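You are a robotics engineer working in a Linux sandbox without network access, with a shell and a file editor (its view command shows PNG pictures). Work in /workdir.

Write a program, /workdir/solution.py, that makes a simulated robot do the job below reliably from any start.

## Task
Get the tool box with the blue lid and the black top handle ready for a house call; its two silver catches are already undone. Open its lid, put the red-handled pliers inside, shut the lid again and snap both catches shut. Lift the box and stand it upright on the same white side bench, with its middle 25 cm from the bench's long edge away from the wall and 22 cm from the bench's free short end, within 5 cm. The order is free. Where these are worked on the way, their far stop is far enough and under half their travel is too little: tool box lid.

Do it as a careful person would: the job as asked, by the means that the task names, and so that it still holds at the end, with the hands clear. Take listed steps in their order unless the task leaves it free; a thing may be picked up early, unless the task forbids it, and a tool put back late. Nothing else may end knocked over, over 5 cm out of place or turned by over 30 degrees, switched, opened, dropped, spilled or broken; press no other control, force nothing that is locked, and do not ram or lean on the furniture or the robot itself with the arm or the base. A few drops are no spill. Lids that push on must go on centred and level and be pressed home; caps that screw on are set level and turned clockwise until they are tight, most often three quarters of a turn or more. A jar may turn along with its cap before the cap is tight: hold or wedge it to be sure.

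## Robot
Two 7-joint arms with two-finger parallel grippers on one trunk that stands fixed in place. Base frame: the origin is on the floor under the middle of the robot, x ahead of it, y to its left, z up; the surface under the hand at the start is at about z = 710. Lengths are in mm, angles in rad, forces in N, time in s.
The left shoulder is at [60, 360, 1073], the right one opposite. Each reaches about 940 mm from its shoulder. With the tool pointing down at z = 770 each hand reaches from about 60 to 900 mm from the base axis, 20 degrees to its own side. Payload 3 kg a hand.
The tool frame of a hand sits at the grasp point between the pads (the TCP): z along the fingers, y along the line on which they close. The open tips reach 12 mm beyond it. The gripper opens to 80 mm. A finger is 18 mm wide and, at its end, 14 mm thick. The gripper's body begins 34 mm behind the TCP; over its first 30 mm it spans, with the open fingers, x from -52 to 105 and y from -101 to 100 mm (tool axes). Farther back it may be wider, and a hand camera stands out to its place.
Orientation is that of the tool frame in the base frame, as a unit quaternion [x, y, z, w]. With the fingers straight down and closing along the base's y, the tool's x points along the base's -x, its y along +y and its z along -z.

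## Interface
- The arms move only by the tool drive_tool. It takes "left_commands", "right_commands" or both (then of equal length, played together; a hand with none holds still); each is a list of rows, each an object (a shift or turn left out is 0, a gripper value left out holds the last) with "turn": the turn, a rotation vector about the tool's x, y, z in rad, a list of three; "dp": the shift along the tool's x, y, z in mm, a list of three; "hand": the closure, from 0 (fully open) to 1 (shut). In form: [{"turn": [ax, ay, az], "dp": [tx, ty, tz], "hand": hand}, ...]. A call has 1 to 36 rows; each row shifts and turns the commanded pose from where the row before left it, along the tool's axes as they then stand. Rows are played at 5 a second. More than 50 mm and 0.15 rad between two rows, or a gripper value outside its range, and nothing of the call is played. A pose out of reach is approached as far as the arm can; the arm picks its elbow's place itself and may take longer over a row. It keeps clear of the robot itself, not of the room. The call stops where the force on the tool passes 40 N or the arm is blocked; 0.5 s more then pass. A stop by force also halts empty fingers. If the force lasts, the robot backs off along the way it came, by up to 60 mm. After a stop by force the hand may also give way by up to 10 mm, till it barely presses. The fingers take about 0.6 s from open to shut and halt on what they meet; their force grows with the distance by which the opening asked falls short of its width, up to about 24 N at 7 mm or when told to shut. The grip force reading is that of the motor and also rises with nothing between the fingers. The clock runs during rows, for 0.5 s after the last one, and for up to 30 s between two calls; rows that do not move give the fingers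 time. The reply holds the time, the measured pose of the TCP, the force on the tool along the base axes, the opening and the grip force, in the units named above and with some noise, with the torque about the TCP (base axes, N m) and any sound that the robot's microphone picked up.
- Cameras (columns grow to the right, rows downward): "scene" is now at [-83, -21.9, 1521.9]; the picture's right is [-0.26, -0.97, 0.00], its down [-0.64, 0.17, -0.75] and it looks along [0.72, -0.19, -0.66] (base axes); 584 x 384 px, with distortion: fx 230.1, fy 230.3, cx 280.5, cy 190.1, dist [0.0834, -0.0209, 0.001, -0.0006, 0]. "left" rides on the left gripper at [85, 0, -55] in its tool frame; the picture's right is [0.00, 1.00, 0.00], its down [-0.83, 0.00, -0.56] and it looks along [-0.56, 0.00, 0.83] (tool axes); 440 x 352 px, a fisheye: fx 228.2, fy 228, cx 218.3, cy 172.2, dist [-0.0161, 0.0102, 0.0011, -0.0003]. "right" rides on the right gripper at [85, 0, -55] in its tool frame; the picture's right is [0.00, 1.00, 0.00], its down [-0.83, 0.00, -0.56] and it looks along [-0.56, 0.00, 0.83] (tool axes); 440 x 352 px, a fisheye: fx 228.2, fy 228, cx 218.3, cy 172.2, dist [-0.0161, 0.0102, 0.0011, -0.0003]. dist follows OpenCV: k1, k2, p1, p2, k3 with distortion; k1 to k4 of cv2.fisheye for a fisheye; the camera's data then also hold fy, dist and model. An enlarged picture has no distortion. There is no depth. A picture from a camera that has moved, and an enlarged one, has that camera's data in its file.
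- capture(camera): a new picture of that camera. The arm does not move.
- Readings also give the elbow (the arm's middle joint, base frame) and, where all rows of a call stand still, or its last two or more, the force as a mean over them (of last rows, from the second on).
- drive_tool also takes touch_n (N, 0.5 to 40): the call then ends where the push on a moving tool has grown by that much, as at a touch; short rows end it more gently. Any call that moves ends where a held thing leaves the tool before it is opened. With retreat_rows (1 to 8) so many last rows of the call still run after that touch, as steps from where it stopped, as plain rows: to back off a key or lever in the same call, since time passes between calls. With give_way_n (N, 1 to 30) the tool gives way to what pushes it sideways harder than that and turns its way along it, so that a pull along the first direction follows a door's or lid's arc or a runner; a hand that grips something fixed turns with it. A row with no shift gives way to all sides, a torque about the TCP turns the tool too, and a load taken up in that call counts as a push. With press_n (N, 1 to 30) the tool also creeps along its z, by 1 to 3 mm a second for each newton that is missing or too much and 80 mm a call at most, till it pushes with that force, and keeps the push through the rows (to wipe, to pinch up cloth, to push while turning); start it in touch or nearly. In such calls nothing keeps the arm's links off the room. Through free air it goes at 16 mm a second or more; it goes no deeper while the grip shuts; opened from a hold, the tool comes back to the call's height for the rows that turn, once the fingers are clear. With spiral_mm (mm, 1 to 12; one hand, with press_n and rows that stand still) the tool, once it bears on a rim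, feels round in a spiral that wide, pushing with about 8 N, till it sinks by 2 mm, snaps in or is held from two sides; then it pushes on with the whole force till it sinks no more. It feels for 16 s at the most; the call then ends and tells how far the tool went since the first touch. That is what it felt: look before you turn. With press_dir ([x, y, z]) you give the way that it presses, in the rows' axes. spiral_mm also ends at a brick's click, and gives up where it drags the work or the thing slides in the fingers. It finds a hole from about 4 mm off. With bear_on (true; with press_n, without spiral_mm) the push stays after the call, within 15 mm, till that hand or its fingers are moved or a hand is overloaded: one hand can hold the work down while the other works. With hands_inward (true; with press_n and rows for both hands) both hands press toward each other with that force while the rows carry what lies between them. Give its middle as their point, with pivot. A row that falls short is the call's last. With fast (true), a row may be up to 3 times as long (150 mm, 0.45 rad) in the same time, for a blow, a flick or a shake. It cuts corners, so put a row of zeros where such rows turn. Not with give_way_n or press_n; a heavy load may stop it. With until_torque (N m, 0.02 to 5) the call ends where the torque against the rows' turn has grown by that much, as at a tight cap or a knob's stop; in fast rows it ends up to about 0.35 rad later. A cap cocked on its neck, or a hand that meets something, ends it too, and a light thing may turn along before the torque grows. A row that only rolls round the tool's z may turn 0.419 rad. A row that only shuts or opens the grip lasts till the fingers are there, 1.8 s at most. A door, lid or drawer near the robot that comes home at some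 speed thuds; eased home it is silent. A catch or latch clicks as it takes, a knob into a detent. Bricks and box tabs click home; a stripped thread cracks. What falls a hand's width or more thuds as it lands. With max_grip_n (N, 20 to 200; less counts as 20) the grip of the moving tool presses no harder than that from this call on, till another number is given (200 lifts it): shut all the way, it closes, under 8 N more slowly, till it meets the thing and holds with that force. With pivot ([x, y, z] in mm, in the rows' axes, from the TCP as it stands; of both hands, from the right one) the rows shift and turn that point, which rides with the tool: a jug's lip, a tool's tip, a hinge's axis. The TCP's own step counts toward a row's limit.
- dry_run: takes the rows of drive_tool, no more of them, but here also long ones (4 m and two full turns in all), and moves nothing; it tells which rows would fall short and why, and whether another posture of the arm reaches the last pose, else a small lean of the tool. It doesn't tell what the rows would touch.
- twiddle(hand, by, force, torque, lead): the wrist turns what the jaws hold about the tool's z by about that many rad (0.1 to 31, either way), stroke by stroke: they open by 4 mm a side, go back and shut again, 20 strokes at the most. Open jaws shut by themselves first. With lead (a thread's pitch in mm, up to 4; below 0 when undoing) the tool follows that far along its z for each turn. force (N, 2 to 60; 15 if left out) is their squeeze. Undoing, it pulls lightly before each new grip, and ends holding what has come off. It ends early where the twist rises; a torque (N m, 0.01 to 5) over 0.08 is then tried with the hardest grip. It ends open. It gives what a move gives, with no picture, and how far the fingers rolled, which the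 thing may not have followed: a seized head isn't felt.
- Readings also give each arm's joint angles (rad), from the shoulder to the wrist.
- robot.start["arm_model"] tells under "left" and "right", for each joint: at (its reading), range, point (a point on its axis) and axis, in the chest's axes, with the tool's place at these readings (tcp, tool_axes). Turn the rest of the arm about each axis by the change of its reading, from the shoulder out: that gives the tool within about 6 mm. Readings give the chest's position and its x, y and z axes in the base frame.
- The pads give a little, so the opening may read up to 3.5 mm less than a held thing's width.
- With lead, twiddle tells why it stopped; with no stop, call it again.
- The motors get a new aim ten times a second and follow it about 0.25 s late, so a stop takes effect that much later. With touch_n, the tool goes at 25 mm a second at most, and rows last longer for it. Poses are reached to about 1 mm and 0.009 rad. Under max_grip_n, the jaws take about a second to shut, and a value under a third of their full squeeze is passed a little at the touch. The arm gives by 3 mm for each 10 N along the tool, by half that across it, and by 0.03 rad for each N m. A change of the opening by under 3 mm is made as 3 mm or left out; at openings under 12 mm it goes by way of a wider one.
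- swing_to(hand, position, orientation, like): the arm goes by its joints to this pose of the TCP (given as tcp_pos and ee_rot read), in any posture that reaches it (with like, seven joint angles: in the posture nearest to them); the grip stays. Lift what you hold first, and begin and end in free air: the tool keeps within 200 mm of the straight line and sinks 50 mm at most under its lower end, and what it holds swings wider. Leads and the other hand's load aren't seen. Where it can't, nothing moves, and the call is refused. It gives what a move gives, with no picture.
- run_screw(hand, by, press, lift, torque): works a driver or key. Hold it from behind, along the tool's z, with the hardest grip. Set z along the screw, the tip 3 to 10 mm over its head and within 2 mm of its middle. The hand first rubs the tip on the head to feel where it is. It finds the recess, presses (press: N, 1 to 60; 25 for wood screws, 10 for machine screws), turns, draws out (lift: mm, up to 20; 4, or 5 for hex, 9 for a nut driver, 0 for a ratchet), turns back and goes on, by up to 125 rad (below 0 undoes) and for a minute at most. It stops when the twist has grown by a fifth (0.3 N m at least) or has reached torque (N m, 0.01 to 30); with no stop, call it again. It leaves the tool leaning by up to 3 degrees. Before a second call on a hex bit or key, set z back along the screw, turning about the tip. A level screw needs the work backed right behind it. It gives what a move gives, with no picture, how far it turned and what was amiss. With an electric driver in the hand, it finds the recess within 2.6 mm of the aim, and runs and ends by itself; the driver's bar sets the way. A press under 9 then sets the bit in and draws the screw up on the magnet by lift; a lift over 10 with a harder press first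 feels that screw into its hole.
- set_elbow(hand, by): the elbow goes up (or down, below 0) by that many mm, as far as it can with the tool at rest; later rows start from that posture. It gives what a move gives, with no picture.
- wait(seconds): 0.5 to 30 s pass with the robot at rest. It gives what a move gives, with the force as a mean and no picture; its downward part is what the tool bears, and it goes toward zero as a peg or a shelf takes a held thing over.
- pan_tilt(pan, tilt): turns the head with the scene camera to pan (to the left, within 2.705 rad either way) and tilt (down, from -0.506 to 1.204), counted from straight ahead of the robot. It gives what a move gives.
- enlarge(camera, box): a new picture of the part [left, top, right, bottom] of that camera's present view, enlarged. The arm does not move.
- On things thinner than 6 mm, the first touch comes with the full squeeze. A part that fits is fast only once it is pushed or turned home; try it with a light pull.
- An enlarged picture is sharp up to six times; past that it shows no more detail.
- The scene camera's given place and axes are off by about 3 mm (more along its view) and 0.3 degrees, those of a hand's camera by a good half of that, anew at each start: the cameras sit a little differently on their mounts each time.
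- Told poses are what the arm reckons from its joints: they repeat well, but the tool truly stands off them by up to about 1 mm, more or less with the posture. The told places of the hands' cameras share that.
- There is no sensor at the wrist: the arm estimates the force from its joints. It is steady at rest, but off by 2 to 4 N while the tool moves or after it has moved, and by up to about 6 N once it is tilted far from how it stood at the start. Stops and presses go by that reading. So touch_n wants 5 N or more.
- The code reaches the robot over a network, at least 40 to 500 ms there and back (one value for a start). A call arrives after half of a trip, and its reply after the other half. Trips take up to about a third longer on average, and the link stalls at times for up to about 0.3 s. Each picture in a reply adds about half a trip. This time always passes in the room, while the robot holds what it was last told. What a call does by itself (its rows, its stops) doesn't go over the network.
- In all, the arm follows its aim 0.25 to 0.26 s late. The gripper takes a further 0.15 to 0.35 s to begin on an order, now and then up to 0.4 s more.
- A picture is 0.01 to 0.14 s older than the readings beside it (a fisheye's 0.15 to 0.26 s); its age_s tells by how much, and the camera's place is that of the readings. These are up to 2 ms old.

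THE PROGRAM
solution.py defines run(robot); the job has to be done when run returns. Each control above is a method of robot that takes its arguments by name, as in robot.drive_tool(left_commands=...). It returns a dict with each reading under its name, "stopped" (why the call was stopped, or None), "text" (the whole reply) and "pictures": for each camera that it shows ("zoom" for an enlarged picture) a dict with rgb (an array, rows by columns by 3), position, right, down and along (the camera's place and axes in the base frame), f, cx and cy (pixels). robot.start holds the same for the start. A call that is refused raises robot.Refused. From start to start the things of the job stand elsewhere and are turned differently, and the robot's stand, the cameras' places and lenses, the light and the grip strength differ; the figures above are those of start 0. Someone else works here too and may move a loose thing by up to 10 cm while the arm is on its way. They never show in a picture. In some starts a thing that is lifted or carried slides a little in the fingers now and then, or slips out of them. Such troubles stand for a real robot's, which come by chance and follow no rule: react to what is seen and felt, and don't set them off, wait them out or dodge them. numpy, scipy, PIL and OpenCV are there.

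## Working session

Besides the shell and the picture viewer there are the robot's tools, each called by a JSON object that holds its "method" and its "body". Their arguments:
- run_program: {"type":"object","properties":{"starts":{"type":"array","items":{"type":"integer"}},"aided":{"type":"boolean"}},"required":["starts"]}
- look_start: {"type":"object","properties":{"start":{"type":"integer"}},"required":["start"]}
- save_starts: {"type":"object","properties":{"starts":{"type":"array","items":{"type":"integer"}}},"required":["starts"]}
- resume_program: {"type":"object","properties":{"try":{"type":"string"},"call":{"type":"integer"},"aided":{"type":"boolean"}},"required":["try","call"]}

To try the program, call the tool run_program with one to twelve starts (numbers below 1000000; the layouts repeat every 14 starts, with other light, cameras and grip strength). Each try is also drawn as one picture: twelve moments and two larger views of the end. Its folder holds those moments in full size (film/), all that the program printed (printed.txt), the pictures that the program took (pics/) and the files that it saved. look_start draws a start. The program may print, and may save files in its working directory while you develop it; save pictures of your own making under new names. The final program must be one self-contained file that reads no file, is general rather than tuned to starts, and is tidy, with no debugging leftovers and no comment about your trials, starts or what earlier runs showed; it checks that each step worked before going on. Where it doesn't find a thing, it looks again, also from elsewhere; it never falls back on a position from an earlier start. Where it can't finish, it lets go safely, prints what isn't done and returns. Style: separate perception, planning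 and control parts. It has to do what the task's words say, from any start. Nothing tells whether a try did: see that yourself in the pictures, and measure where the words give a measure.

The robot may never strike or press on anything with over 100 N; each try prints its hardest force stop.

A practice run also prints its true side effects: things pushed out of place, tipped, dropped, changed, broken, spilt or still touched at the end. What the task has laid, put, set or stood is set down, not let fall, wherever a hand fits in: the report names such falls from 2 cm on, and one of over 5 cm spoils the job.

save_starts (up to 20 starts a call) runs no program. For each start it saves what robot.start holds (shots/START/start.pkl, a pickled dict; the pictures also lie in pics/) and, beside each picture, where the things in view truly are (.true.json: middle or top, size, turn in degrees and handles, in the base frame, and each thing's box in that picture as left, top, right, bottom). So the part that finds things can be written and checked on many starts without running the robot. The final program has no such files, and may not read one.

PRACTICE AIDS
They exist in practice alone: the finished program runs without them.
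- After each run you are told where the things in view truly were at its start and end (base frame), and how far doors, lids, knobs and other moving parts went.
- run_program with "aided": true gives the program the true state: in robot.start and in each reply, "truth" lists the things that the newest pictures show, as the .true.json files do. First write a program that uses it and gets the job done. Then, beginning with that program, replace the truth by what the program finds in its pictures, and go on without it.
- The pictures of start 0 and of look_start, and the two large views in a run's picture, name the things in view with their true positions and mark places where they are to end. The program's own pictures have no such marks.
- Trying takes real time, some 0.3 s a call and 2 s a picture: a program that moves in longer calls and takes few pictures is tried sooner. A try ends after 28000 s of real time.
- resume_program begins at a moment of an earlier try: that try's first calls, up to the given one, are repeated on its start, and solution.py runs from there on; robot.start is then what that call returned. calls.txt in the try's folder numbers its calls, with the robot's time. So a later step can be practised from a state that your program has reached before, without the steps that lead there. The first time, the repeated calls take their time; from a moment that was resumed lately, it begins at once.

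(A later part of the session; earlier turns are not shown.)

```bash
cd /workdir && cat src/c_ways.py src/d_ctrl.py
```

```text
# ------------------------------------------------------------------------------------------------
# Planning: the tool's ways
#
# A way is a list of (pose, scene): the place to look from, the grasp, the poses with the jaws shut,
# and the place to draw back to. Each kind has a list of options for the planner to choose from.
# ------------------------------------------------------------------------------------------------
def facing(pitch):
    """The tool pointing at the box's front and down by pitch, with the jaws level, camera below."""
    return turn("y", 90 - pitch) @ turn("x", 180)


def pinch(box, point, pitch, roll, corner=-1):
    """A pinch on a point of the box with one corner of the pads, about which the part can turn."""
    return box @ shift(*point) @ facing(pitch) @ shift(-6 * corner, 0, 3 - TIP) @ turn("z", roll)


def with_ends(held, look_from, draw_back):
    """The way that comes to the first of the poses along the tool, and leaves the last one so."""
    (first, before), (last, after) = held[0], held[-1]
    return [(first @ shift(z=-look_from), replace(before, load=None)), *held,
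            (last @ shift(z=-draw_back), replace(after, load=None))]


def spaced(begin, end, step):
    return np.linspace(begin, end, 1 + max(1, int(np.ceil(abs(end - begin) / step))))


# ---- The lid, held by the two ends of its tab
LID_OPTIONS = [(pitches, roll, look_from) for look_from in (150, 90) for roll in (0, 180)
               for pitches in ((55, 80), (45, 65), (25, 60), (45, 45), (25, 45), (25, 30))]
LID_STAYS = 90.0                            # from here on the lid stays open by itself
WALL_MARGIN = 10.0


def lid_way(scenes, option):
    (shut, wide), roll, look_from = option
    held = [(pinch(scene.box, apply(lid_pose(scene.lid), TAB - (1, 0, 1.5)),
                   shut + (wide - shut) * scene.lid / LID_OPEN, roll, -1 if shut > 30 else 1), scene)
            for scene in scenes]
    return with_ends(held, look_from, 70)


def opening_way(scene, option):
    return lid_way([replace(scene, lid=angle) for angle in spaced(scene.lid, LID_OPEN - 1, 8)], option)


def shutting_way(scene, option):
    return lid_way([replace(scene, lid=angle) for angle in (*spaced(scene.lid, 4, 8), 0.0)], option)


PULL_OPTIONS = [(pitch, swivel, roll) for pitch in (3, 12) for swivel in (0, -20, 20) for roll in (90, -90)]


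def pulling_way(length, scene, option):
    """Draws the box forward with its tab held by the faces, a little high so as not to bear down on it."""
    pitch, swivel, roll = option
    grip = (shift(HALF_DEPTH + 2 + abs(swivel) / 7 + pitch / 5, 0, TAB[2] + 2) @ facing(pitch) @ turn("x", swivel)
            @ turn("z", roll) @ shift(z=-TIP))
    boxes = [scene.box @ shift(pull) for pull in spaced(0, length, 30)]
    return with_ends([(box @ grip, replace(scene, box=box)) for box in boxes], 90, 70)


def with_lid_open(planner, scene):
    """The scene with the lid open, the box being drawn forward as far as lid and hand need for it."""
    for pull in range(0, 160, 10):
        opened = replace(scene, box=scene.box @ shift(pull), lid=LID_OPEN)
        points = np.vstack([corners(part) for _, part in box_parts(opened)])
        room = (scene.free_length, BENCH_DEPTH) - apply(inverse(scene.bench), points)[:, :2].max(axis=0)
        if room.min() > WALL_MARGIN and planner.is_easy(shutting_way, opened, LID_OPTIONS):
            return opened
    raise Failed("there is no room for the lid to open")


# ---- The catches: swung up by their sides, then squeezed home against the lid's top
SWING_OPTIONS = [(pitch, roll, look_from) for look_from in (130, 80) for roll in (0, 180) for pitch in (50, 40, 62)]
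SQUEEZE_OPTIONS = [(pitch, swivel, roll) for swivel in (0, -20, 20, -35, 35) for pitch in (33, 26)
                   for roll in (90, -90)]
CATCH_UP = 7.0                              # where a catch begins to resist
THUMB_DEPTH = 9.0                           # how far the finger reaches under its thumb piece


def swing_way(side, scene, option):
    pitch, roll, look_from = option
    held = [(pinch(scene.box, apply(catch_pose(side, angle), (6, 0, 40)), pitch, roll),
             scene.with_catch(side, angle)) for angle in spaced(scene.catch(side), CATCH_UP, 10)]
    return with_ends(held, look_from, 70)


def squeeze_way(side, scene, option):
    """One finger under the catch's thumb piece and one on the lid, so that the box feels no push."""
    pitch, swivel, roll = option
    sine, cosine = np.sin(np.radians(pitch)), np.cos(np.radians(pitch))
    thumb = apply(catch_pose(side, CATCH_UP), (18.5, 0, 41))
    rise = LID_Z - thumb[2]
    on_lid = thumb + (-(THUMB_DEPTH + rise * sine) / cosine, 0, rise)
    across = np.array([-sine, 0, cosine])
    middle = on_lid - across * ((on_lid - thumb) @ across / 2 - 1)
    pose = scene.box @ shift(*middle) @ facing(pitch) @ turn("x", swivel) @ turn("z", roll) @ shift(z=-TIP)
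    return with_ends([(pose, scene)], 100, 70)


# ---- The pliers, held across their handles
HOLD = 24.0                                 # so far behind their middle, the hand fits into the box with them
LOW, HIGH = 20.0, RIM_Z + 60                # they are carried low, and over the rim with room to sag
STOW_OPTIONS = [(aside, about, detour) for detour in ("none", "early", "late") for aside in (0, -35, 35, -70, 70)
                for about in (0, 180)]


def pliers_grip(along=HOLD, roll=180, lean=0):
    """The tool's pose on the pliers; with a roll of 180 the camera is over their head."""
    return shift(along, 0, TIP + 3 + abs(lean) / 12) @ turn("y", lean) @ turn("x", 180) @ turn("z", roll)


def jaws_span(scene, along):
    """Whether the open jaws go over both handles at that place."""
    return PLIERS_WIDTH + (along - PLIERS_PIVOT) * np.radians(scene.spread) < FULL_GAP - 7


def room_for_hand(scene, place):
    """The gap between the box and a hand that holds the pliers at a place on the bench."""
    centres = np.vstack([apply(place @ pliers_grip(), HAND_SPHERES[:, :3]), apply(place, PLIERS_BULK[:, :3])])
    return (gap_to_blocks(centres, box_blocks(scene)) - np.r_[HAND_SPHERES[:, 3], PLIERS_BULK[:, 3]]).min()


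def pliers_way(scene, places, grip, draw_back):
    """Lifts the pliers and takes them through places, the last of which is where they are laid."""
    loaded = replace(scene, load=inverse(grip))
    held = [(scene.pliers @ grip, scene), (raised(scene.pliers, LOW) @ grip, scene)]
    return with_ends(held + [(place @ grip, loaded) for place in places], 125, draw_back)


def stowed_pose(scene, aside, about):
    """The pliers lie across the box, for only so does the hand fit in."""
    return scene.box @ shift(0, aside, FLOOR_Z) @ turn("z", about)


def stow_way(scene, option):
    aside, about, detour = option
    target = stowed_pose(scene, aside, about)
    x, y, _ = apply(inverse(scene.box), scene.pliers[:3, 3])
    clear_of_lid = apply(scene.box, (max(x / 2, 70), y, 0))
    turned = {"none": [], "early": [target], "late": [scene.pliers]}[detour]
    track = densify([scene.pliers, *(flat_pose(*clear_of_lid[:2], heading(pose)) for pose in turned),
                     raised(target, -FLOOR_Z)], 35, 0.3)
    rise = next(i for i, place in enumerate(track[1:]) if room_for_hand(scene, place) < 50)
    places = [raised(place, LOW) for place in track[1:rise + 1]] + [raised(place, HIGH) for place in track[rise:]]
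    return pliers_way(scene, places + [target], pliers_grip(), HIGH)


def handy_places(scene):
    """Poses for the pliers on the open part of the bench with room for the hand, the nearest first."""
    places = []
    for x, y, angle in itertools.product((110, 200, 290), (100, 180, 260), (0, 45, -45, 90, -90, 135, -135, 180)):
        place = flat_pose(*apply(scene.bench, (x, y, 0))[:2], heading(scene.pliers) + angle)
        if (room_for_hand(scene, place) > 25
                and apply(inverse(scene.bench), apply(place, PLIERS_BULK[:, :3]))[:, :2].min() > 30):
            places.append((distance(place, scene.pliers) + 2 * abs(angle), len(places), place))
    return [place for *_, place in sorted(places)]


def shift_way(scene, option):
    target, lean, along, roll = option
    return pliers_way(scene, [raised(target, LOW), target], pliers_grip(along, roll, lean), 125)


def shift_options(planner, opened):
    """Options for shift_way that leave the pliers where they can be stowed in the opened box."""
    places = (place for place in handy_places(opened)
              if planner.is_easy(stow_way, replace(opened, pliers=place), STOW_OPTIONS[:10]))
    holds = [along for along in (HOLD, 38, 0) if jaws_span(opened, along)]
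    return list(itertools.product(itertools.islice(places, 6), (0, -25, 25), holds, (180, 0)))


# ---- Looking down with a hand's camera
LOOK_OPTIONS = [(lean, angle) for lean in (34, 15) for angle in range(0, 360, 60)]


def looking_way(point, scene, option):
    lean, angle = option
    camera = flat_pose(*point[:2], angle) @ turn("x", 180) @ turn("y", lean - 34) @ shift(z=-420)
    return [(camera @ turn("y", 34) @ shift(-85, 0, 55), scene)]


# ---- The box, carried by its handle
CARRY_OPTIONS = [(squared, tilt, roll) for tilt in (0, 12, -12, 25, -25) for squared in (True, False)
                 for roll in (90, -90)]
CARRY_HEIGHT = 35.0
PLIERS_SHARE = 0.2                          # of the packed box's weight


def goal_pose(scene, squared):
    angle = heading(inverse(scene.bench) @ scene.box)
    return scene.bench @ shift(*GOAL) @ turn("z", 90 * round(angle / 90) if squared else angle)


def carry_way(aside, scene, option):
    """aside tells where the pliers lie in the box, so that the handle is taken over the balance."""
    squared, tilt, roll = option
    grip = shift(0, PLIERS_SHARE * aside, BAR_Z - 2) @ turn("x", 180 + tilt) @ turn("z", roll)
    goal = goal_pose(scene, squared)
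    boxes = densify([scene.box, raised(scene.box, CARRY_HEIGHT)], 20, 0.1)[:-1]
    boxes += densify([raised(scene.box, CARRY_HEIGHT), raised(goal, CARRY_HEIGHT)], 25, 0.1) + [goal]
    return with_ends([(box @ grip, replace(scene, box=box)) for box in boxes], 110, 90)



# ------------------------------------------------------------------------------------------------
# Control
# ------------------------------------------------------------------------------------------------
class Control:
    """Moves the robot and keeps its latest readings and the poses that it was told to hold."""

    def __init__(self, robot, planner):
        self.robot, self.planner = robot, planner
        self.reply = dict(robot.start)
        self.aim = {hand: self.tool(hand) for hand in HANDS}
        self.clicks = 0

    def call(self, name, **arguments):
        try:
            reply = getattr(self.robot, name)(**arguments)
        except self.robot.Refused as refusal:
            raise Failed(f"{name} was refused: {refusal}")
        self.reply.update(reply)
        self.clicks += reply["text"].count("click")
        return reply

    def tool(self, hand):
        pose = shift(*self.reply[hand + "_tcp_pos"])
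        pose[:3, :3] = Rotation.from_quat(self.reply[hand + "_ee_rot"]).as_matrix()
        return pose

    def joints(self, hand):
        return np.array(self.reply[hand + "_joint angles"])

    def gap(self, hand):
        return self.reply[hand + "_finger_gap"]

    def picture(self, camera, frame=None):
        if frame:
            return self.call("enlarge", camera=camera, box=frame)["pictures"]["zoom"]
        self.call("wait", seconds=0.5)
        return self.call("capture", camera=camera)["pictures"][camera]

    def turn_head(self, pan, tilt):
        self.call("pan_tilt", pan=float(pan), tilt=float(tilt))

    def grip(self, hand, gap):
        rows = [{"hand": float(np.clip(1 - gap / FULL_GAP, 0, 1))}, {}, {}]
        self.call("drive_tool", **{hand + "_commands": rows})
        return self.gap(hand)

    def move(self, hand, poses, speed, **options):
        """Drives the tool through poses, at mm/s. Tells whether it got to the end."""
        dense = densify([self.aim[hand]] + list(poses), speed / 5, min(0.1, speed / 500))
        for first in range(0, len(dense) - 1, 36):
            part = dense[first:first + 37]
            rows = [{"dp": (inverse(a) @ b)[:3, 3].tolist(), "turn": rotation_between(a, b).tolist()}
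                    for a, b in zip(part, part[1:])]
            reply = self.call("drive_tool", **{hand + "_commands": rows}, **options)
            if reply["stopped"] or "out of reach" in reply["text"]:
                self.aim[hand] = self.tool(hand)
                return False
            self.aim[hand] = part[-1]
        return True

    def swing(self, hand, posture, scene):
        """Takes the arm through free air into a posture."""
        arm = self.planner.arms[hand]
        if np.abs(posture - self.joints(hand)).max() < 0.03:
            return
        stops = self.planner.swing(hand, self.joints(hand), posture, scene, self.joints(other_hand(hand)))
        if stops is None:
            raise Failed(f"there is no free way for the {hand} arm")
        for stop in stops:
            begin = self.joints(hand)
            count = int(np.ceil(np.abs((stop - begin) * (1, 1, 1, 1, 0.6, 0.6, 0.4)).max() / 0.7))
            for q in np.linspace(begin, stop, count + 1)[1:]:
                pose = arm.forward(q)[0][0]
                reply = self.call("swing_to", hand=hand, position=pose[:3, 3].tolist(), like=q.tolist(),
                                  orientation=Rotation.from_matrix(pose[:3, :3]).as_quat().tolist())
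                self.aim[hand] = self.tool(hand) if reply["stopped"] else pose
                if reply["stopped"]:
                    raise Failed(f"the {hand} arm was stopped: {reply['stopped']}")

    def park(self, hand, scene):
        self.swing(hand, self.planner.parked[hand], scene)
```

```bash
cd /workdir && cat src/e_job.py dev/hook.py dev/dbg.py
```

```text
# ------------------------------------------------------------------------------------------------
# The job
# ------------------------------------------------------------------------------------------------
SPEED, FEELING_SPEED, GENTLE_SPEED = 65.0, 25.0, 10.0
ATTEMPTS = 8

# The openings that tell that the jaws hold the right thing.
TAB_GAPS, CATCH_GAPS, BAR_GAPS = ((width - 5, width + 4) for width in (TAB_WIDTH, CATCH_WIDTH, BAR_WIDTH))
PLIERS_GAPS, TAB_FACE_GAPS, ANY_GAP = (PLIERS_WIDTH - 12, PLIERS_WIDTH + 4), (4, 14), (-1, FULL_GAP)


def poses_of(way):
    return [pose for pose, _ in way]


class Job:
    """The steps of the job, each of which checks its result, and what they have got done."""

    def __init__(self, robot):
        self.planner = Planner(robot.start)
        self.control = Control(robot, self.planner)
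        self.eyes = Eyes(self.control, robot.start)
        self.scene = NOWHERE
        self.stowed = self.placed = False
        self.aside = 0.0                    # where the pliers lie along the box
        self.latched = set()

    def steps_left(self):
        steps = [(self.scene is NOWHERE, "find the tool box", self.survey),
                 (not self.stowed and self.scene.pliers is None, "find the pliers", self.find_pliers),
                 (not self.stowed and self.scene.lid < LID_STAYS, "open the lid", self.open_lid),
                 (not self.stowed, "put the pliers in", self.stow_pliers),
                 (not self.stowed or self.scene.lid > 0, "shut the lid", self.shut_lid),
                 (-1 not in self.latched, "snap the left catch", partial(self.latch, -1)),
                 (1 not in self.latched, "snap the right catch", partial(self.latch, 1)),
                 (not self.placed, "carry the box to its place", self.carry)]
        return [(name, step) for due, name, step in steps if due]

    # ---- Moves that all steps share
    def park(self):
        for hand in sorted(HANDS, key=lambda hand: -self.control.tool(hand)[2, 3]):
            self.control.park(hand, self.scene)

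    def go_to(self, plan):
        if plan is None:
            raise Failed("neither arm can get there")
        self.control.park(other_hand(plan.hand), self.scene)
        self.control.swing(plan.hand, plan.postures[0], self.scene)
        return plan.hand

    def can_follow(self, hand, way):
        way = [(self.control.tool(hand), way[0][1]), *way]
        return self.planner.follow(hand, way, self.control.joints(other_hand(hand)), self.control.joints(hand))

    def reach(self, make_way, options, look):
        """Brings a hand to where a way begins. Gives it, the way as seen from there, and its option."""
        for _ in range(3):
            plan = self.planner.choose(make_way, self.scene, options)
            hand = self.go_to(plan)
            self.scene = look(hand, self.scene)
            way = make_way(self.scene, plan.option)
            if distance(self.control.tool(hand), way[0][0]) < 25 and self.can_follow(hand, way):
                return hand, way, plan.option
        raise Failed("the hand found no way from where it looked")

    def follow(self, hand, poses, speed=SPEED, **options):
        if not self.control.move(hand, poses, speed, **options):
            raise Failed(self.control.reply["stopped"] or "a pose was out of reach")

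    @contextmanager
    def holding(self, hand, way, widths):
        """Grasps where the way says, and lets go afterwards; if it fails, where the thing was taken."""
        grasp = way[1][0]
        try:
            self.follow(hand, [way[0][0], grasp @ shift(z=-45)])
            self.control.move(hand, [grasp], FEELING_SPEED, touch_n=10)
            if distance(self.control.tool(hand), grasp) > 5:
                raise Failed("the fingers met something on the way to their hold")
            if not widths[0] < self.control.grip(hand, 0) < widths[1]:
                raise Failed("the jaws missed their hold")
            yield
        except Failed:
            self.control.call("wait", seconds=1)
            if 5 < self.control.gap(hand) < FULL_GAP - 3:
                self.put_back(hand, way)
            raise
        finally:
            self.control.grip(hand, FULL_GAP)
            back = self.control.aim[hand] @ inverse(way[-2][0]) @ way[-1][0]
            self.control.move(hand, [back], SPEED)

    def put_back(self, hand, way):
        poses = densify(poses_of(way[1:-1]), 10, 0.1)
        passed = np.argmin([distance(pose, self.control.tool(hand)) for pose in poses])
        self.control.move(hand, poses[passed::-1], FEELING_SPEED, touch_n=20)

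    def recover(self):
        """Clears the view and finds the box again."""
        self.scene = replace(self.scene, load=None) if self.scene is not NOWHERE else NOWHERE
        self.park()
        if self.scene is not NOWHERE:
            self.scene = replace(self.eyes.box_from_head(self.scene), pliers=None)

    # ---- The steps
    def survey(self):
        self.park()
        self.scene = self.eyes.survey()

    def find_pliers(self):
        """Looks from the head, and then from above: into the open box and over the bench."""
        found = self.eyes.pliers_from_head(self.scene)
        points = [self.scene.box[:3, 3]] + [apply(self.scene.bench, (250, y, 0)) for y in (200, 550)]
        while points and not found:
            point = points.pop(0)
            plan = self.planner.choose(partial(looking_way, point), self.scene, LOOK_OPTIONS)
            if plan:
                view = self.eyes.view(self.go_to(plan))
                self.stowed = self.scene.lid > LID_STAYS and pliers_in_box(view, self.scene)
                found = self.scene if self.stowed else find_pliers(view, self.scene, point, 400)
        if not found:
            raise Failed("the pliers were not found")
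        self.scene = found

    def make_pliers_handy(self, opened):
        """Lays the pliers elsewhere, unless they can be stowed in the opened box from where they lie."""
        if jaws_span(opened, HOLD) and self.planner.is_easy(stow_way, opened, STOW_OPTIONS):
            return
        options = shift_options(self.planner, opened)
        hand, way, (place, *_) = self.reach(shift_way, options, self.eyes.pliers_from_hand)
        with self.holding(hand, way, PLIERS_GAPS):
            self.follow(hand, poses_of(way[2:-2]))
            self.control.move(hand, [way[-2][0]], GENTLE_SPEED, touch_n=6)
        self.scene = self.eyes.pliers_from_hand(hand, replace(self.scene, pliers=place))

    def open_lid(self):
        opened = with_lid_open(self.planner, self.scene)
        self.make_pliers_handy(opened)
        if distance(opened.box, self.scene.box) > 1:
            self.pull_box(distance(opened.box, self.scene.box) + 6)
            return
        hand, way, _ = self.reach(opening_way, LID_OPTIONS, self.eyes.box_from_hand)
        with self.holding(hand, way, TAB_GAPS):
            self.follow(hand, poses_of(way[2:-2]))
            self.control.move(hand, [way[-2][0]], FEELING_SPEED, touch_n=10)
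            self.scene = way[-1][1]
        self.scene = self.eyes.box_from_hand(hand, self.scene)

    def pull_box(self, length):
        hand, way, _ = self.reach(partial(pulling_way, length), PULL_OPTIONS, self.eyes.box_from_hand)
        with self.holding(hand, way, TAB_FACE_GAPS):
            self.follow(hand, poses_of(way[2:-1]), FEELING_SPEED)
            self.scene = way[-1][1]
        self.scene = self.eyes.box_from_hand(hand, self.scene)

    def stow_pliers(self):
        self.make_pliers_handy(self.scene)
        hand, way, (self.aside, about, _) = self.reach(stow_way, STOW_OPTIONS, self.eyes.pliers_from_hand)
        poses, taken = poses_of(way), inverse(pliers_grip())
        risen = next(i for i in range(2, len(poses)) if poses[i][2, 3] > BENCH_Z + HIGH)
        with self.holding(hand, way, PLIERS_GAPS):
            self.follow(hand, poses[2:risen + 1])
            hanging = apply(poses[risen] @ self.eyes.held_pliers(hand, taken), PLIERS_BULK[:, :3])
            if hanging[:, 2].min() < BENCH_Z + RIM_Z + 15:
                raise Failed("the pliers hang too low to pass the rim")
            self.follow(hand, poses[risen + 1:-2])
            along = apply(inverse(self.eyes.held_pliers(hand, taken)), (0, 0, 8))[0]
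            down = stowed_pose(self.scene, self.aside, about) @ pliers_grip(np.clip(along, HOLD - 10, HOLD + 14))
            self.follow(hand, [raised(down, HIGH - FLOOR_Z)])
            self.follow(hand, [raised(down, 20)], FEELING_SPEED, touch_n=10)
            self.control.move(hand, [raised(down, -2)], GENTLE_SPEED, touch_n=6)
        self.stowed = pliers_in_box(self.eyes.view(hand), self.scene)
        if not self.stowed:
            raise Failed("the pliers are not seen in the box")

    def shut_lid(self):
        hand, way, _ = self.reach(shutting_way, LID_OPTIONS, self.eyes.box_from_hand)
        with self.holding(hand, way, TAB_GAPS):
            self.follow(hand, poses_of(way[2:-2]))
            self.control.move(hand, [way[-2][0]], GENTLE_SPEED, touch_n=10)
            self.scene = way[-1][1]
        self.scene = self.eyes.box_from_hand(hand, self.scene)

    def latch(self, side):
        look = partial(self.eyes.catch_from_hand, side)
        clicks = self.control.clicks
        if self.scene.catch(side) > 2 * CATCH_UP:
            hand, way, _ = self.reach(partial(swing_way, side), SWING_OPTIONS, look)
            with self.holding(hand, way, CATCH_GAPS):
                self.follow(hand, poses_of(way[2:-1]), 40)
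                self.scene = way[-1][1]
        hand, way, _ = self.reach(partial(squeeze_way, side), SQUEEZE_OPTIONS, look)
        with self.holding(hand, way, ANY_GAP):
            pass
        if self.control.clicks == clicks:
            self.scene = look(hand, self.scene)
            if self.scene.catch(side) > CATCH_UP / 2:
                raise Failed("the catch did not snap")
        self.scene = self.scene.with_catch(side, 0.0)
        self.latched.add(side)

    def carry(self):
        hand, way, _ = self.reach(partial(carry_way, self.aside), CARRY_OPTIONS, self.eyes.box_from_hand)
        with self.holding(hand, way, BAR_GAPS):
            self.follow(hand, poses_of(way[2:-2]))
            self.control.move(hand, [raised(way[-2][0], -3)], GENTLE_SPEED, touch_n=20)
            self.scene = way[-1][1]
        self.recover()
        self.placed = distance(self.scene.box, goal_pose(self.scene, False)) < 25
        if not self.placed:
            raise Failed("the box is not in its place")


def run(robot):
    job, attempts = Job(robot), Counter()
    while steps := job.steps_left():
        name, step = steps[0]
        attempts[name] += 1
        if attempts[name] > ATTEMPTS:
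            print("Not done:", ", ".join(name for name, _ in steps))
            return
        try:
            step()
        except Failed as failure:
            print(f"Could not {name}: {failure}")
            with suppress(Failed):
                job.recover()
    print("The tool box is packed, latched and in its place.")

# ---- dev hook: logs estimates against the truth, saves views
import os
_LOG={'n':0,'truth':{},'i':None}
def _err(a,b):
    if b is None: return 'none'
    r=inverse(a)@b; return f"{r[0,3]:.1f},{r[1,3]:.1f},{heading(r):.1f}deg"
_call=Control.call
def call(self,name,**k):
    r=_call(self,name,**k); _LOG['truth'].update(true_things(r)); _LOG['c']=self
    extra=[l for l in r['text'].split('\n') if l.startswith(('stopped','heard')) or 'out of reach' in l]
    if extra: print(f"  [{r['time_s']:.0f}] {name}", [e[:110] for e in extra],{h[0]:r[h+'_finger_gap'] for h in HANDS})
    return r
Control.call=call
_view=Eyes.view
def view(self,camera,frame=None):
    v=_view(self,camera,frame); _LOG['n']+=1; v.n=_LOG['n']; v.camera=camera; v.cal=True; v.tool=self.control.tool(camera) if camera in HANDS else None
    return v
Eyes.view=view
def _save(kind,v,*args):
    d=dict(v.__dict__); d['rgb']=v.rgb.astype(np.float16); d.pop('red')
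    pickle.dump((d,[a.__dict__ if isinstance(a,Scene) else a for a in args],dict(_LOG['truth'])),open(f'{v.n:02d}_{kind}.pkl','wb'))
def _tb():
    t=_LOG['truth']; return true_box(t) if 'left tool box catch' in t and 'right tool box catch' in t else None
_fit_box=fit_box
def fit_box(v,sc,*a):
    r=_fit_box(v,sc,*a); _save('box',v,sc); t=_LOG['truth']; B=_tb()
    print(f" #{v.n} {v.camera} box {np.round(fit_box.last[1],2).tolist()} dz {fit_box.last[0][2]:.1f}",'FAIL' if not r else f"lid {r.lid:.1f}",'' if B is None else f"prior {_err(B,sc.box)} fit {_err(B,r.box if r else None)} true lid {t.get('tool box lid',{}).get('now')}")
    return r
_fit_catch=fit_catch
def fit_catch(v,sc,side):
    r=_fit_catch(v,sc,side); _save('catch',v,sc,side); t=_LOG['truth'].get(('left','right')[side>0]+' tool box catch',{})
    print(f" #{v.n} catch {side} {r and round(r,1)} q {fit_catch.last:.2f} true {t.get('now')}"); return r
_find_pliers=find_pliers
def find_pliers(v,*a):
    find_pliers.last=None; r=_find_pliers(v,*a); _save('pliers',v,*a); t=_LOG['truth']
    print(f" #{v.n} {v.camera} pliers {find_pliers.last}",_err(true_pliers(t),r.pliers if r else None) if 'pliers' in t else '', r and f"at {apply(inverse(r.box),r.pliers[:3,3])[:2]} {heading(inverse(r.box)@r.pliers):.0f} spread {r.spread:.0f}"); return r
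_find_held=find_held_pliers
def find_held_pliers(v,tool,load):
    find_held_pliers.last=None; r=_find_held(v,tool,load); _save('held',v,tool,load); t=_LOG['truth'].get('pliers',{})
    d=None if r is None else inverse(load)@r
    print(f" #{v.n} held {find_held_pliers.last}",None if d is None else (d[:3,3],np.degrees(rotation_between(np.eye(4),d))),'true tilt',t.get('tilt')); return r
_choose=Planner.choose
_goto=Job.go_to
def go_to(self,plan):
    if plan: print(f"[{self.control.reply['time_s']:.0f}] plan {plan.hand} {plan.cost:.1f}",[o for o in plan.option if not isinstance(o,np.ndarray)])
    return _goto(self,plan)
Job.go_to=go_to
_grip=Control.grip
def grip(self,h,g):
    r=_grip(self,h,g)
    if g==0: print(f"  gap {r} gf {self.reply[h+'_gripper_force']}")
    return r
Control.grip=grip

_pib=pliers_in_box
def pliers_in_box(v,sc):
    r=_pib(v,sc); _save('inbox',v,sc); print(f" #{v.n} in box {r}",_LOG['truth'].get('pliers')); return r

# ---- dev only
import pickle, time
np.set_printoptions(precision=1, suppress=True, linewidth=170)
def true_things(reply): return {k['name']:k for k in reply.get('truth',[])}
def true_box(t):
    l=np.array(t['left tool box catch']['pivot']); r=np.array(t['right tool box catch']['pivot'])
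    d=r-l; yaw=np.degrees(np.arctan2(d[1],d[0]))-90
    c=(l+r)/2
    return flat_pose(c[0],c[1],yaw)@shift(-106)
def state(c):
    t=true_things(c.reply); s=''
    for n,k in (('tool box lid','lid'),('left tool box catch','cL'),('right tool box catch','cR')):
        if n in t: s+=f" {k} {t[n]['now']}"
    for n in ('tool box',):
        if n in t: s+=f" box {t[n]['centre']} {t[n]['yaw']} {t[n]['tilt']}"
    return s
def say(c,h,tag='',frame=np.eye(4)):
    L=c.reply
    extra=[l for l in L['text'].split('\n') if not l.startswith(('left_','right_','chest','head','time_s','pictures')) and 'joints allow' not in l]
    print(f"[{L['time_s']:.1f}] {h[0]} {tag} {(inverse(frame)@c.tool(h))[:3,3]} F {c.force(h)@frame[:3,:3]} gap {c.gap(h)}{state(c)} {extra or ''}")
BENCHES={0:(100,250),1:(-50,300),2:(50,250),3:(150,250),4:(50,250),5:(100,200),6:(100,250),7:(150,250),8:(100,250),9:(100,250),10:(100,250),11:(100,250),12:(50,250),13:(100,300)}
def true_bench(i):
    s,t=BENCHES[i%14]; return flat_pose((s+t)/2**.5,(s-t)/2**.5,-45)
class Exp:
    def __init__(s,robot,i,B=None):
        s.P=Planner(robot.start if 'arm_model' in robot.start else pickle.load(open('/workdir/shots/0/start.pkl','rb'))); s.c=Control(robot,s.P)
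        s.sc=Scene(true_bench(i),504,true_box(true_things(robot.start)) if B is None else B)
    def plan(s,h,ways,other=None):
        pl=[s.P.follow(h,[(p,s.sc) for p in w],other,option=o) for o,w in ways]
        pl=[p for p in pl if p]
        return min(pl,key=lambda p:p.cost) if pl else None
    def begin(s,h,poses):
        pl=s.plan(h,[(0,poses)],s.c.joints(other_hand(h))); s.c.swing(h,pl.postures[0],s.sc)
    def park(s,h): s.begin(h,[shift(330,450 if h=='left' else -450,1200)@turn('y',180)])
def true_pliers(t):
    p=t['pliers']; c=np.array(p['centre']); d=np.array(p['handles'][0])-c
    y=p['yaw']
    if np.cos(np.radians(y))*d[0]+np.sin(np.radians(y))*d[1]<0: y+=180
    return flat_pose(c[0],c[1],y)@shift(-3,-7.3)
def which(robot):
    import json
    b=true_things(robot.start)['tool box']['centre']
    d=[np.hypot(*(np.array([k for k in json.load(open(f'/workdir/shots/{i}/pics/000_scene.true.json'))['things'] if k['name']=='tool box'][0]['centre'])-b)[:2]) for i in range(14)]
    return int(np.argmin(d))
```

{"method": "run_program", "body": {"starts": [6,7,8], "aided": true}}

```text
start 6: the program ran to its end; ended at 322 s after 169 calls; force stops 0; side effects: none; picture: runs/033_start6/film.png
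truly, at the start (base frame, mm): tool box lid middle [751.0, -14.0, 874.0], turned to -0.0 degrees (shut 0.0, open 105.0); pliers middle [403.0, -176.0, 718.0], turned -36.0 degrees; tool box middle [751.0, -14.0, 771.0], turned -134.0 degrees; left tool box catch middle [737.0, 155.0, 796.0], turned to 90.0 degrees (shut 0.0, open 90.0); right tool box catch middle [581.0, -6.0, 796.0], turned to 90.0 degrees (shut 0.0, open 90.0); white side bench top [601.0, -35.0, 710.0], turned -135.0 degrees
truly, at the end (base frame, mm): tool box lid middle [579.0, -79.0, 874.0], turned to -0.0 degrees (shut 0.0, open 105.0); tool box middle [579.0, -78.0, 771.0], turned -134.0 degrees; left tool box catch middle [581.0, 76.0, 828.0], turned to 0.0 degrees (shut 0.0, open 90.0); right tool box catch middle [425.0, -84.0, 828.0], turned to 0.0 degrees (shut 0.0, open 90.0); white side bench top [601.0, -35.0, 710.0], turned -135.0 degrees
truly, parts that move: tool box lid turns from 0 (shut) to 105 (open) degrees: -0 at the start, -0 to 105 on the way, -0 at the end; left tool box catch turns from 0 (shut) to 90 (open) degrees: 90 at the start, -0 to 90 on the way, 0 at the end; right tool box catch turns from 0 (shut) to 90 (open) degrees: 90 at the start, -0 to 90 on the way, 0 at the end
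fit 0.7,-0.4,-0.3deg true lid 105.0
[69] plan left 1.9 [0, 0, 'none']
 #9 left pliers [0.92, 0.53] 3.9,-0.8,0.8deg at [132.4 350. ] 9 spread 0
  gap 0.0 gf 19.6
Could not put the pliers in: the jaws missed their hold
 #11 scene box [1.0, 0.99] dz 0.5 lid 105.0 prior 5.3,4.9,-0.3deg fit 0.6,-1.3,-0.0deg true lid 105.0
 #13 scene pliers [0.97, 0.44] 1.1,-2.6,-2.8deg at [ 74.6 321.5] 76 spread 6
[116] plan left 1.8 [0, 0, 'none']
 #14 left pliers [0.91, 0.4] 3.1,-2.3,-1.5deg at [ 74.6 323.5] 77 spread 6
  gap 53.5 gf 25.4
 #15 held [0.89, 0.89, 0.89] (array([-2.4,  0.6,  1.5]), array([-0. , -0.5,  0.4])) true tilt 5
 #16 held [0.83, 0.81, 0.81] (array([-2.3,  1.3, -1.4]), array([ 0. , -0.7, -1.6])) true tilt 8
  [161] drive_tool ['stopped in row 11 (left hand): the force on the tool changed by as much as was asked; the commanded pose now l'] {'l': 53.5, 'r': 79.9}
 #17 in box True {'name': 'pliers', 'centre': [741.0, -15.0, 722.0], 'size': [173.0, 40.0, 16.0], 'yaw': -44.0, 'tilt': 1, 'foot_top_z': [712.0, 731.0], 'handles': [[717.0, 18.0, 721.0]]}
[168] plan right 0.7 [(25, 30), 180, 150]
 #18 right box [1.0, 1.0] dz -1.6 lid 104.8 prior 0.6,-1.3,-0.0deg fit 0.4,-0.7,-0.4deg true lid 105.0
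  gap 69.7 gf 25.9
 #19 right box [0.97, 0.97] dz -0.9 lid 0.0 prior 1.5,0.7,-0.2deg fit -0.2,0.7,-0.3deg true lid -0.0
[206] plan left 0.4 [50, 0, 130]
 #20 left box [0.97, 0.95] dz 0.1 lid 0.0 prior -0.2,0.7,-0.3deg fit -1.1,0.2,-0.1deg true lid -0.0
 #20 catch -1 91.1 q 1.00 true 90.0
  gap 35.9 gf 26.1
[235] plan left 0.4 [33, 0, -90]
 #21 left box [0.97, 0.97] dz 0.4 lid 0.0 prior -0.4,0.9,-0.1deg fit 0.0,0.4,-0.3deg true lid -0.0
 #21 catch -1 12.5 q 0.98 true 12.4
  [246] drive_tool ['heard: click'] {'l': 55.2, 'r': 79.9}
  gap 55.2 gf 25.5
[249] plan left 0.4 [62, 0, 130]
 #22 left box [0.91, 0.8] dz 0.5 lid 0.0 prior 0.0,0.4,-0.3deg fit -0.2,-0.2,-0.2deg true lid -0.0
 #22 catch 1 90.1 q 0.98 true 90.0
  gap 35.9 gf 25.9
[268] plan right 0.5 [33, 0, 90]
 #23 right box [0.99, 0.97] dz -1.1 lid 0.0 prior -0.9,-0.9,0.2deg fit -1.0,1.0,-0.1deg true lid -0.0
 #23 catch 1 12.9 q 0.94 true 10.9
  [286] drive_tool ['heard: click'] {'l': 79.9, 'r': 54.1}
  gap 54.1 gf 25.5
[290] plan right 0.6 [True, 0, -90]
 #24 right box [1.0, 1.0] dz -0.2 lid 0.0 prior -1.0,1.0,-0.1deg fit 0.9,-0.2,-0.1deg true lid -0.0
  gap 18.0 gf 25.9
 #26 scene box [1.0, 0.99] dz -0.1 lid 0.0 prior 1.5,-0.4,-0.2deg fit 1.0,-1.0,0.1deg true lid -0.0
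The tool box is packed, latched and in its place.

start 7: the program ran to its end; ended at 298 s after 140 calls; force stops 0; side effects: none; picture: runs/033_start7/film.png
truly, at the start (base frame, mm): tool box lid middle [744.0, 55.0, 874.0], turned to -0.0 degrees (shut 0.0, open 105.0); pliers middle [446.0, 12.0, 718.0], turned -141.0 degrees; tool box middle [743.0, 55.0, 771.0], turned -128.0 degrees; left tool box catch middle [713.0, 222.0, 796.0], turned to 90.0 degrees (shut 0.0, open 90.0); right tool box catch middle [574.0, 46.0, 796.0], turned to 90.0 degrees (shut 0.0, open 90.0)
truly, at the end (base frame, mm): tool box lid middle [617.0, -46.0, 874.0], turned to -0.0 degrees (shut 0.0, open 105.0); tool box middle [617.0, -46.0, 771.0], turned -136.0 degrees; left tool box catch middle [622.0, 108.0, 828.0], turned to 0.0 degrees (shut 0.0, open 90.0); right tool box catch middle [462.0, -48.0, 828.0], turned to 0.0 degrees (shut 0.0, open 90.0)
truly, parts that move: tool box lid turns from 0 (shut) to 105 (open) degrees: -0 at the start, -0 to 105 on the way, -0 at the end; left tool box catch turns from 0 (shut) to 90 (open) degrees: 90 at the start, -0 to 90 on the way, 0 at the end; right tool box catch turns from 0 (shut) to 90 (open) degrees: 90 at the start, -0 to 90 on the way, 0 at the end
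0
[42] plan left 0.7 [(45, 45), 0, 150]
 #7 left box [0.92, 0.85] dz 2.9 lid 0.0 prior -2.6,-2.5,-0.2deg fit -1.8,1.0,0.1deg true lid -0.0
  [60] drive_tool ['stopped in row 10 (left hand): the force on the tool changed by as much as was asked; the commanded pose now l'] {'l': 79.9, 'r': 79.9}
  gap 69.9 gf 38.4
 #8 left box [0.98, 0.95] dz 2.1 lid 104.5 prior 2.8,0.4,-0.1deg fit -1.9,2.1,0.2deg true lid 105.0
[77] plan right 1.8 [35, 0, 'none']
 #9 right pliers [0.92, 0.5] 4.6,-1.2,0.5deg at [173.1 291.9] -147 spread -0
  gap 53.2 gf 37.5
 #10 held [0.81, 0.81, 0.81] (array([0.4, 0.2, 0.2]), array([-0. ,  1.5, -0.5])) true tilt 1
 #11 held [0.7, 0.7, 0.7] (array([-1.4,  0.1,  1.4]), array([-0. ,  2.5, -0.6])) true tilt 0
  [128] drive_tool ['stopped in row 11 (right hand): the force on the tool changed by as much as was asked; the commanded pose now '] {'l': 79.7, 'r': 53.2}
 #12 in box True {'name': 'pliers', 'centre': [725.0, 12.0, 722.0], 'size': [173.0, 40.0, 16.0], 'yaw': -38.0, 'tilt': 1, 'foot_top_z': [712.0, 731.0], 'handles': [[698.0, 43.0, 721.0]]}
[134] plan left 0.7 [(45, 45), 0, 150]
 #13 left box [0.97, 0.95] dz 1.7 lid 104.7 prior -1.9,2.1,0.2deg fit -1.8,2.2,0.2deg true lid 105.0
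  gap 69.9 gf 38.2
 #14 left box [0.98, 0.94] dz 3.3 lid 0.0 prior 4.8,0.1,0.4deg fit -2.1,0.4,0.2deg true lid -0.0
[174] plan left 0.4 [50, 0, 130]
 #15 left box [0.99, 0.96] dz 2.7 lid 0.0 prior -2.1,0.4,0.2deg fit -2.7,1.1,-0.1deg true lid -0.0
 #15 catch -1 87.4 q 0.83 true 90.0
  gap 35.9 gf 37.7
[192] plan left 0.4 [33, 0, -90]
 #16 left box [0.98, 0.99] dz 2.2 lid 0.0 prior -2.0,1.7,-0.1deg fit -1.1,-0.0,-0.2deg true lid -0.0
 #16 catch -1 12.0 q 1.00 true 13.8
  [204] drive_tool ['heard: click'] {'l': 54.5, 'r': 79.9}
  gap 54.5 gf 36.0
[207] plan left 0.5 [62, 0, 130]
 #17 left box [0.9, 0.81] dz 2.6 lid 0.0 prior -1.1,-0.0,-0.2deg fit -0.9,1.2,-0.1deg true lid -0.0
 #17 catch 1 87.4 q 0.97 true 90.0
  gap 35.9 gf 38.3
[226] plan right 0.5 [33, 0, 90]
 #18 right box [0.98, 0.93] dz 0.2 lid 0.0 prior -0.9,1.2,-0.1deg fit 0.3,0.3,0.1deg true lid -0.0
 #18 catch 1 14.2 q 0.99 true 12.9
  [248] drive_tool ['heard: click'] {'l': 79.9, 'r': 54.5}
  gap 54.5 gf 36.7
[251] plan left 0.4 [True, 0, 90]
 #19 left box [0.97, 1.0] dz 0.8 lid 0.0 prior 0.3,0.3,0.1deg fit 1.5,1.7,-0.1deg true lid -0.0
  gap 17.8 gf 38.2
 #21 scene box [0.99, 0.99] dz -2.2 lid 0.0 prior 0.4,-1.9,0.2deg fit -2.0,-3.0,-0.2deg true lid -0.0
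The tool box is packed, latched and in its place.

start 8: the program ran to its end; ended at 425 s after 212 calls; force stops 0; side effects: none; picture: runs/033_start8/film.png
truly, at the start (base frame, mm): tool box lid middle [839.0, 160.0, 874.0], turned to -0.0 degrees (shut 0.0, open 105.0); pliers middle [590.0, 117.0, 718.0], turned 90.0 degrees; tool box middle [838.0, 159.0, 771.0], turned -45.0 degrees; left tool box catch middle [669.0, 149.0, 796.0], turned to 90.0 degrees (shut 0.0, open 90.0); right tool box catch middle [828.0, -10.0, 796.0], turned to 90.0 degrees (shut 0.0, open 90.0); white side bench top [601.0, -35.0, 710.0], turned -135.0 degrees
truly, at the end (base frame, mm): tool box lid middle [579.0, -91.0, 874.0], turned to -0.0 degrees (shut 0.0, open 105.0); tool box middle [579.0, -91.0, 771.0], turned -45.0 degrees; left tool box catch middle [424.0, -87.0, 828.0], turned to 0.0 degrees (shut 0.0, open 90.0); right tool box catch middle [583.0, -245.0, 828.0], turned to 0.0 degrees (shut 0.0, open 90.0); white side bench top [601.0, -35.0, 710.0], turned -135.0 degrees
truly, parts that move: tool box lid turns from 0 (shut) to 105 (open) degrees: -0 at the start, -0 to 105 on the way, -0 at the end; left tool box catch turns from 0 (shut) to 90 (open) degrees: 90 at the start, -0 to 90 on the way, 0 at the end; right tool box catch turns from 0 (shut) to 90 (open) degrees: 90 at the start, -0 to 90 on the way, 0 at the end
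8 -113. ] 45 spread 0
  gap 53.4 gf 26.2
 #18 held [0.89, 0.89, 0.89] (array([  6.6,   0.3, -14.3]), array([ -0.1, -29.6,   0.5])) true tilt 25
Could not put the pliers in: the pliers hang too low to pass the rim
 #20 scene box [1.0, 0.97] dz 7.0 lid 104.7 prior -8.1,8.0,-0.2deg fit -0.9,2.1,-0.2deg true lid 105.0
 #22 scene pliers [0.96, 0.56] 3.6,5.2,-1.1deg at [ 310.7 -108.4] 44 spread 0
[208] plan left 1.6 [-35, 0, 'none']
 #23 left pliers [0.91, 0.53] 4.4,-0.2,0.7deg at [ 315.2 -111.7] 46 spread 0
  gap 53.4 gf 26.2
 #24 held [0.84, 0.84, 0.84] (array([ 0.4,  0.7, -3.5]), array([  0. , -10.3,  -0.2])) true tilt 4
 #25 held [0.79, 0.79, 0.79] (array([-3.8,  0.4,  0.4]), array([0. , 0.1, 0.2])) true tilt 4
  [251] drive_tool ['stopped in row 11 (left hand): the force on the tool changed by as much as was asked; the commanded pose now l'] {'l': 53.4, 'r': 79.8}
 #26 in box True {'name': 'pliers', 'centre': [795.0, 155.0, 722.0], 'size': [173.0, 40.0, 16.0], 'yaw': 45.0, 'tilt': 1, 'foot_top_z': [712.0, 731.0], 'handles': [[761.0, 132.0, 721.0]]}
[257] plan left 1.0 [(25, 30), 180, 150]
 #27 left box [1.0, 1.0] dz -2.1 lid 104.7 prior -0.9,2.1,-0.2deg fit -1.7,-0.4,0.1deg true lid 105.0
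  gap 69.9 gf 26.0
 #28 left box [0.99, 0.97] dz -0.3 lid 0.0 prior 2.6,-0.4,0.1deg fit 0.3,-1.2,0.3deg true lid -0.0
[286] plan right 0.5 [50, 0, 130]
 #29 right box [1.0, 0.99] dz 0.1 lid 0.0 prior 0.3,-1.2,0.3deg fit -0.3,-0.2,0.4deg true lid -0.0
 #29 catch -1 90.7 q 1.00 true 90.0
  gap 35.9 gf 26.0
[313] plan left 0.3 [33, 0, 90]
 #30 left box [0.96, 0.94] dz -0.8 lid 0.0 prior -1.4,-0.2,0.2deg fit -0.4,-0.2,-0.1deg true lid -0.0
 #30 catch -1 12.4 q 0.95 true 11.0
  [333] drive_tool ['heard: click'] {'l': 53.8, 'r': 79.8}
  gap 53.8 gf 25.2
[336] plan right 0.3 [50, 0, 130]
 #31 right box [0.99, 0.99] dz -0.8 lid 0.0 prior 0.3,-0.2,-0.1deg fit 0.4,-0.5,0.5deg true lid -0.0
 #31 catch 1 91.6 q 1.00 true 90.0
  gap 35.9 gf 26.3
[361] plan right 0.4 [33, 0, 90]
 #32 right box [0.99, 0.98] dz -0.2 lid 0.0 prior 0.1,-1.2,0.6deg fit 0.4,-0.7,0.5deg true lid -0.0
 #32 catch 1 12.4 q 1.00 true 11.5
  [374] drive_tool ['heard: click'] {'l': 79.8, 'r': 54.3}
  gap 54.3 gf 25.5
[378] plan left 0.3 [True, 12, 90]
 #33 left box [0.96, 0.82] dz -1.0 lid 0.0 prior 0.8,-0.7,0.3deg fit 1.7,0.2,-0.2deg true lid -0.0
  gap 17.9 gf 25.8
 #35 scene box [0.98, 0.95] dz 4.7 lid 0.0 prior -2.1,13.6,-0.3deg fit 0.7,2.3,-0.3deg true lid -0.0
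The tool box is packed, latched and in its place.
```

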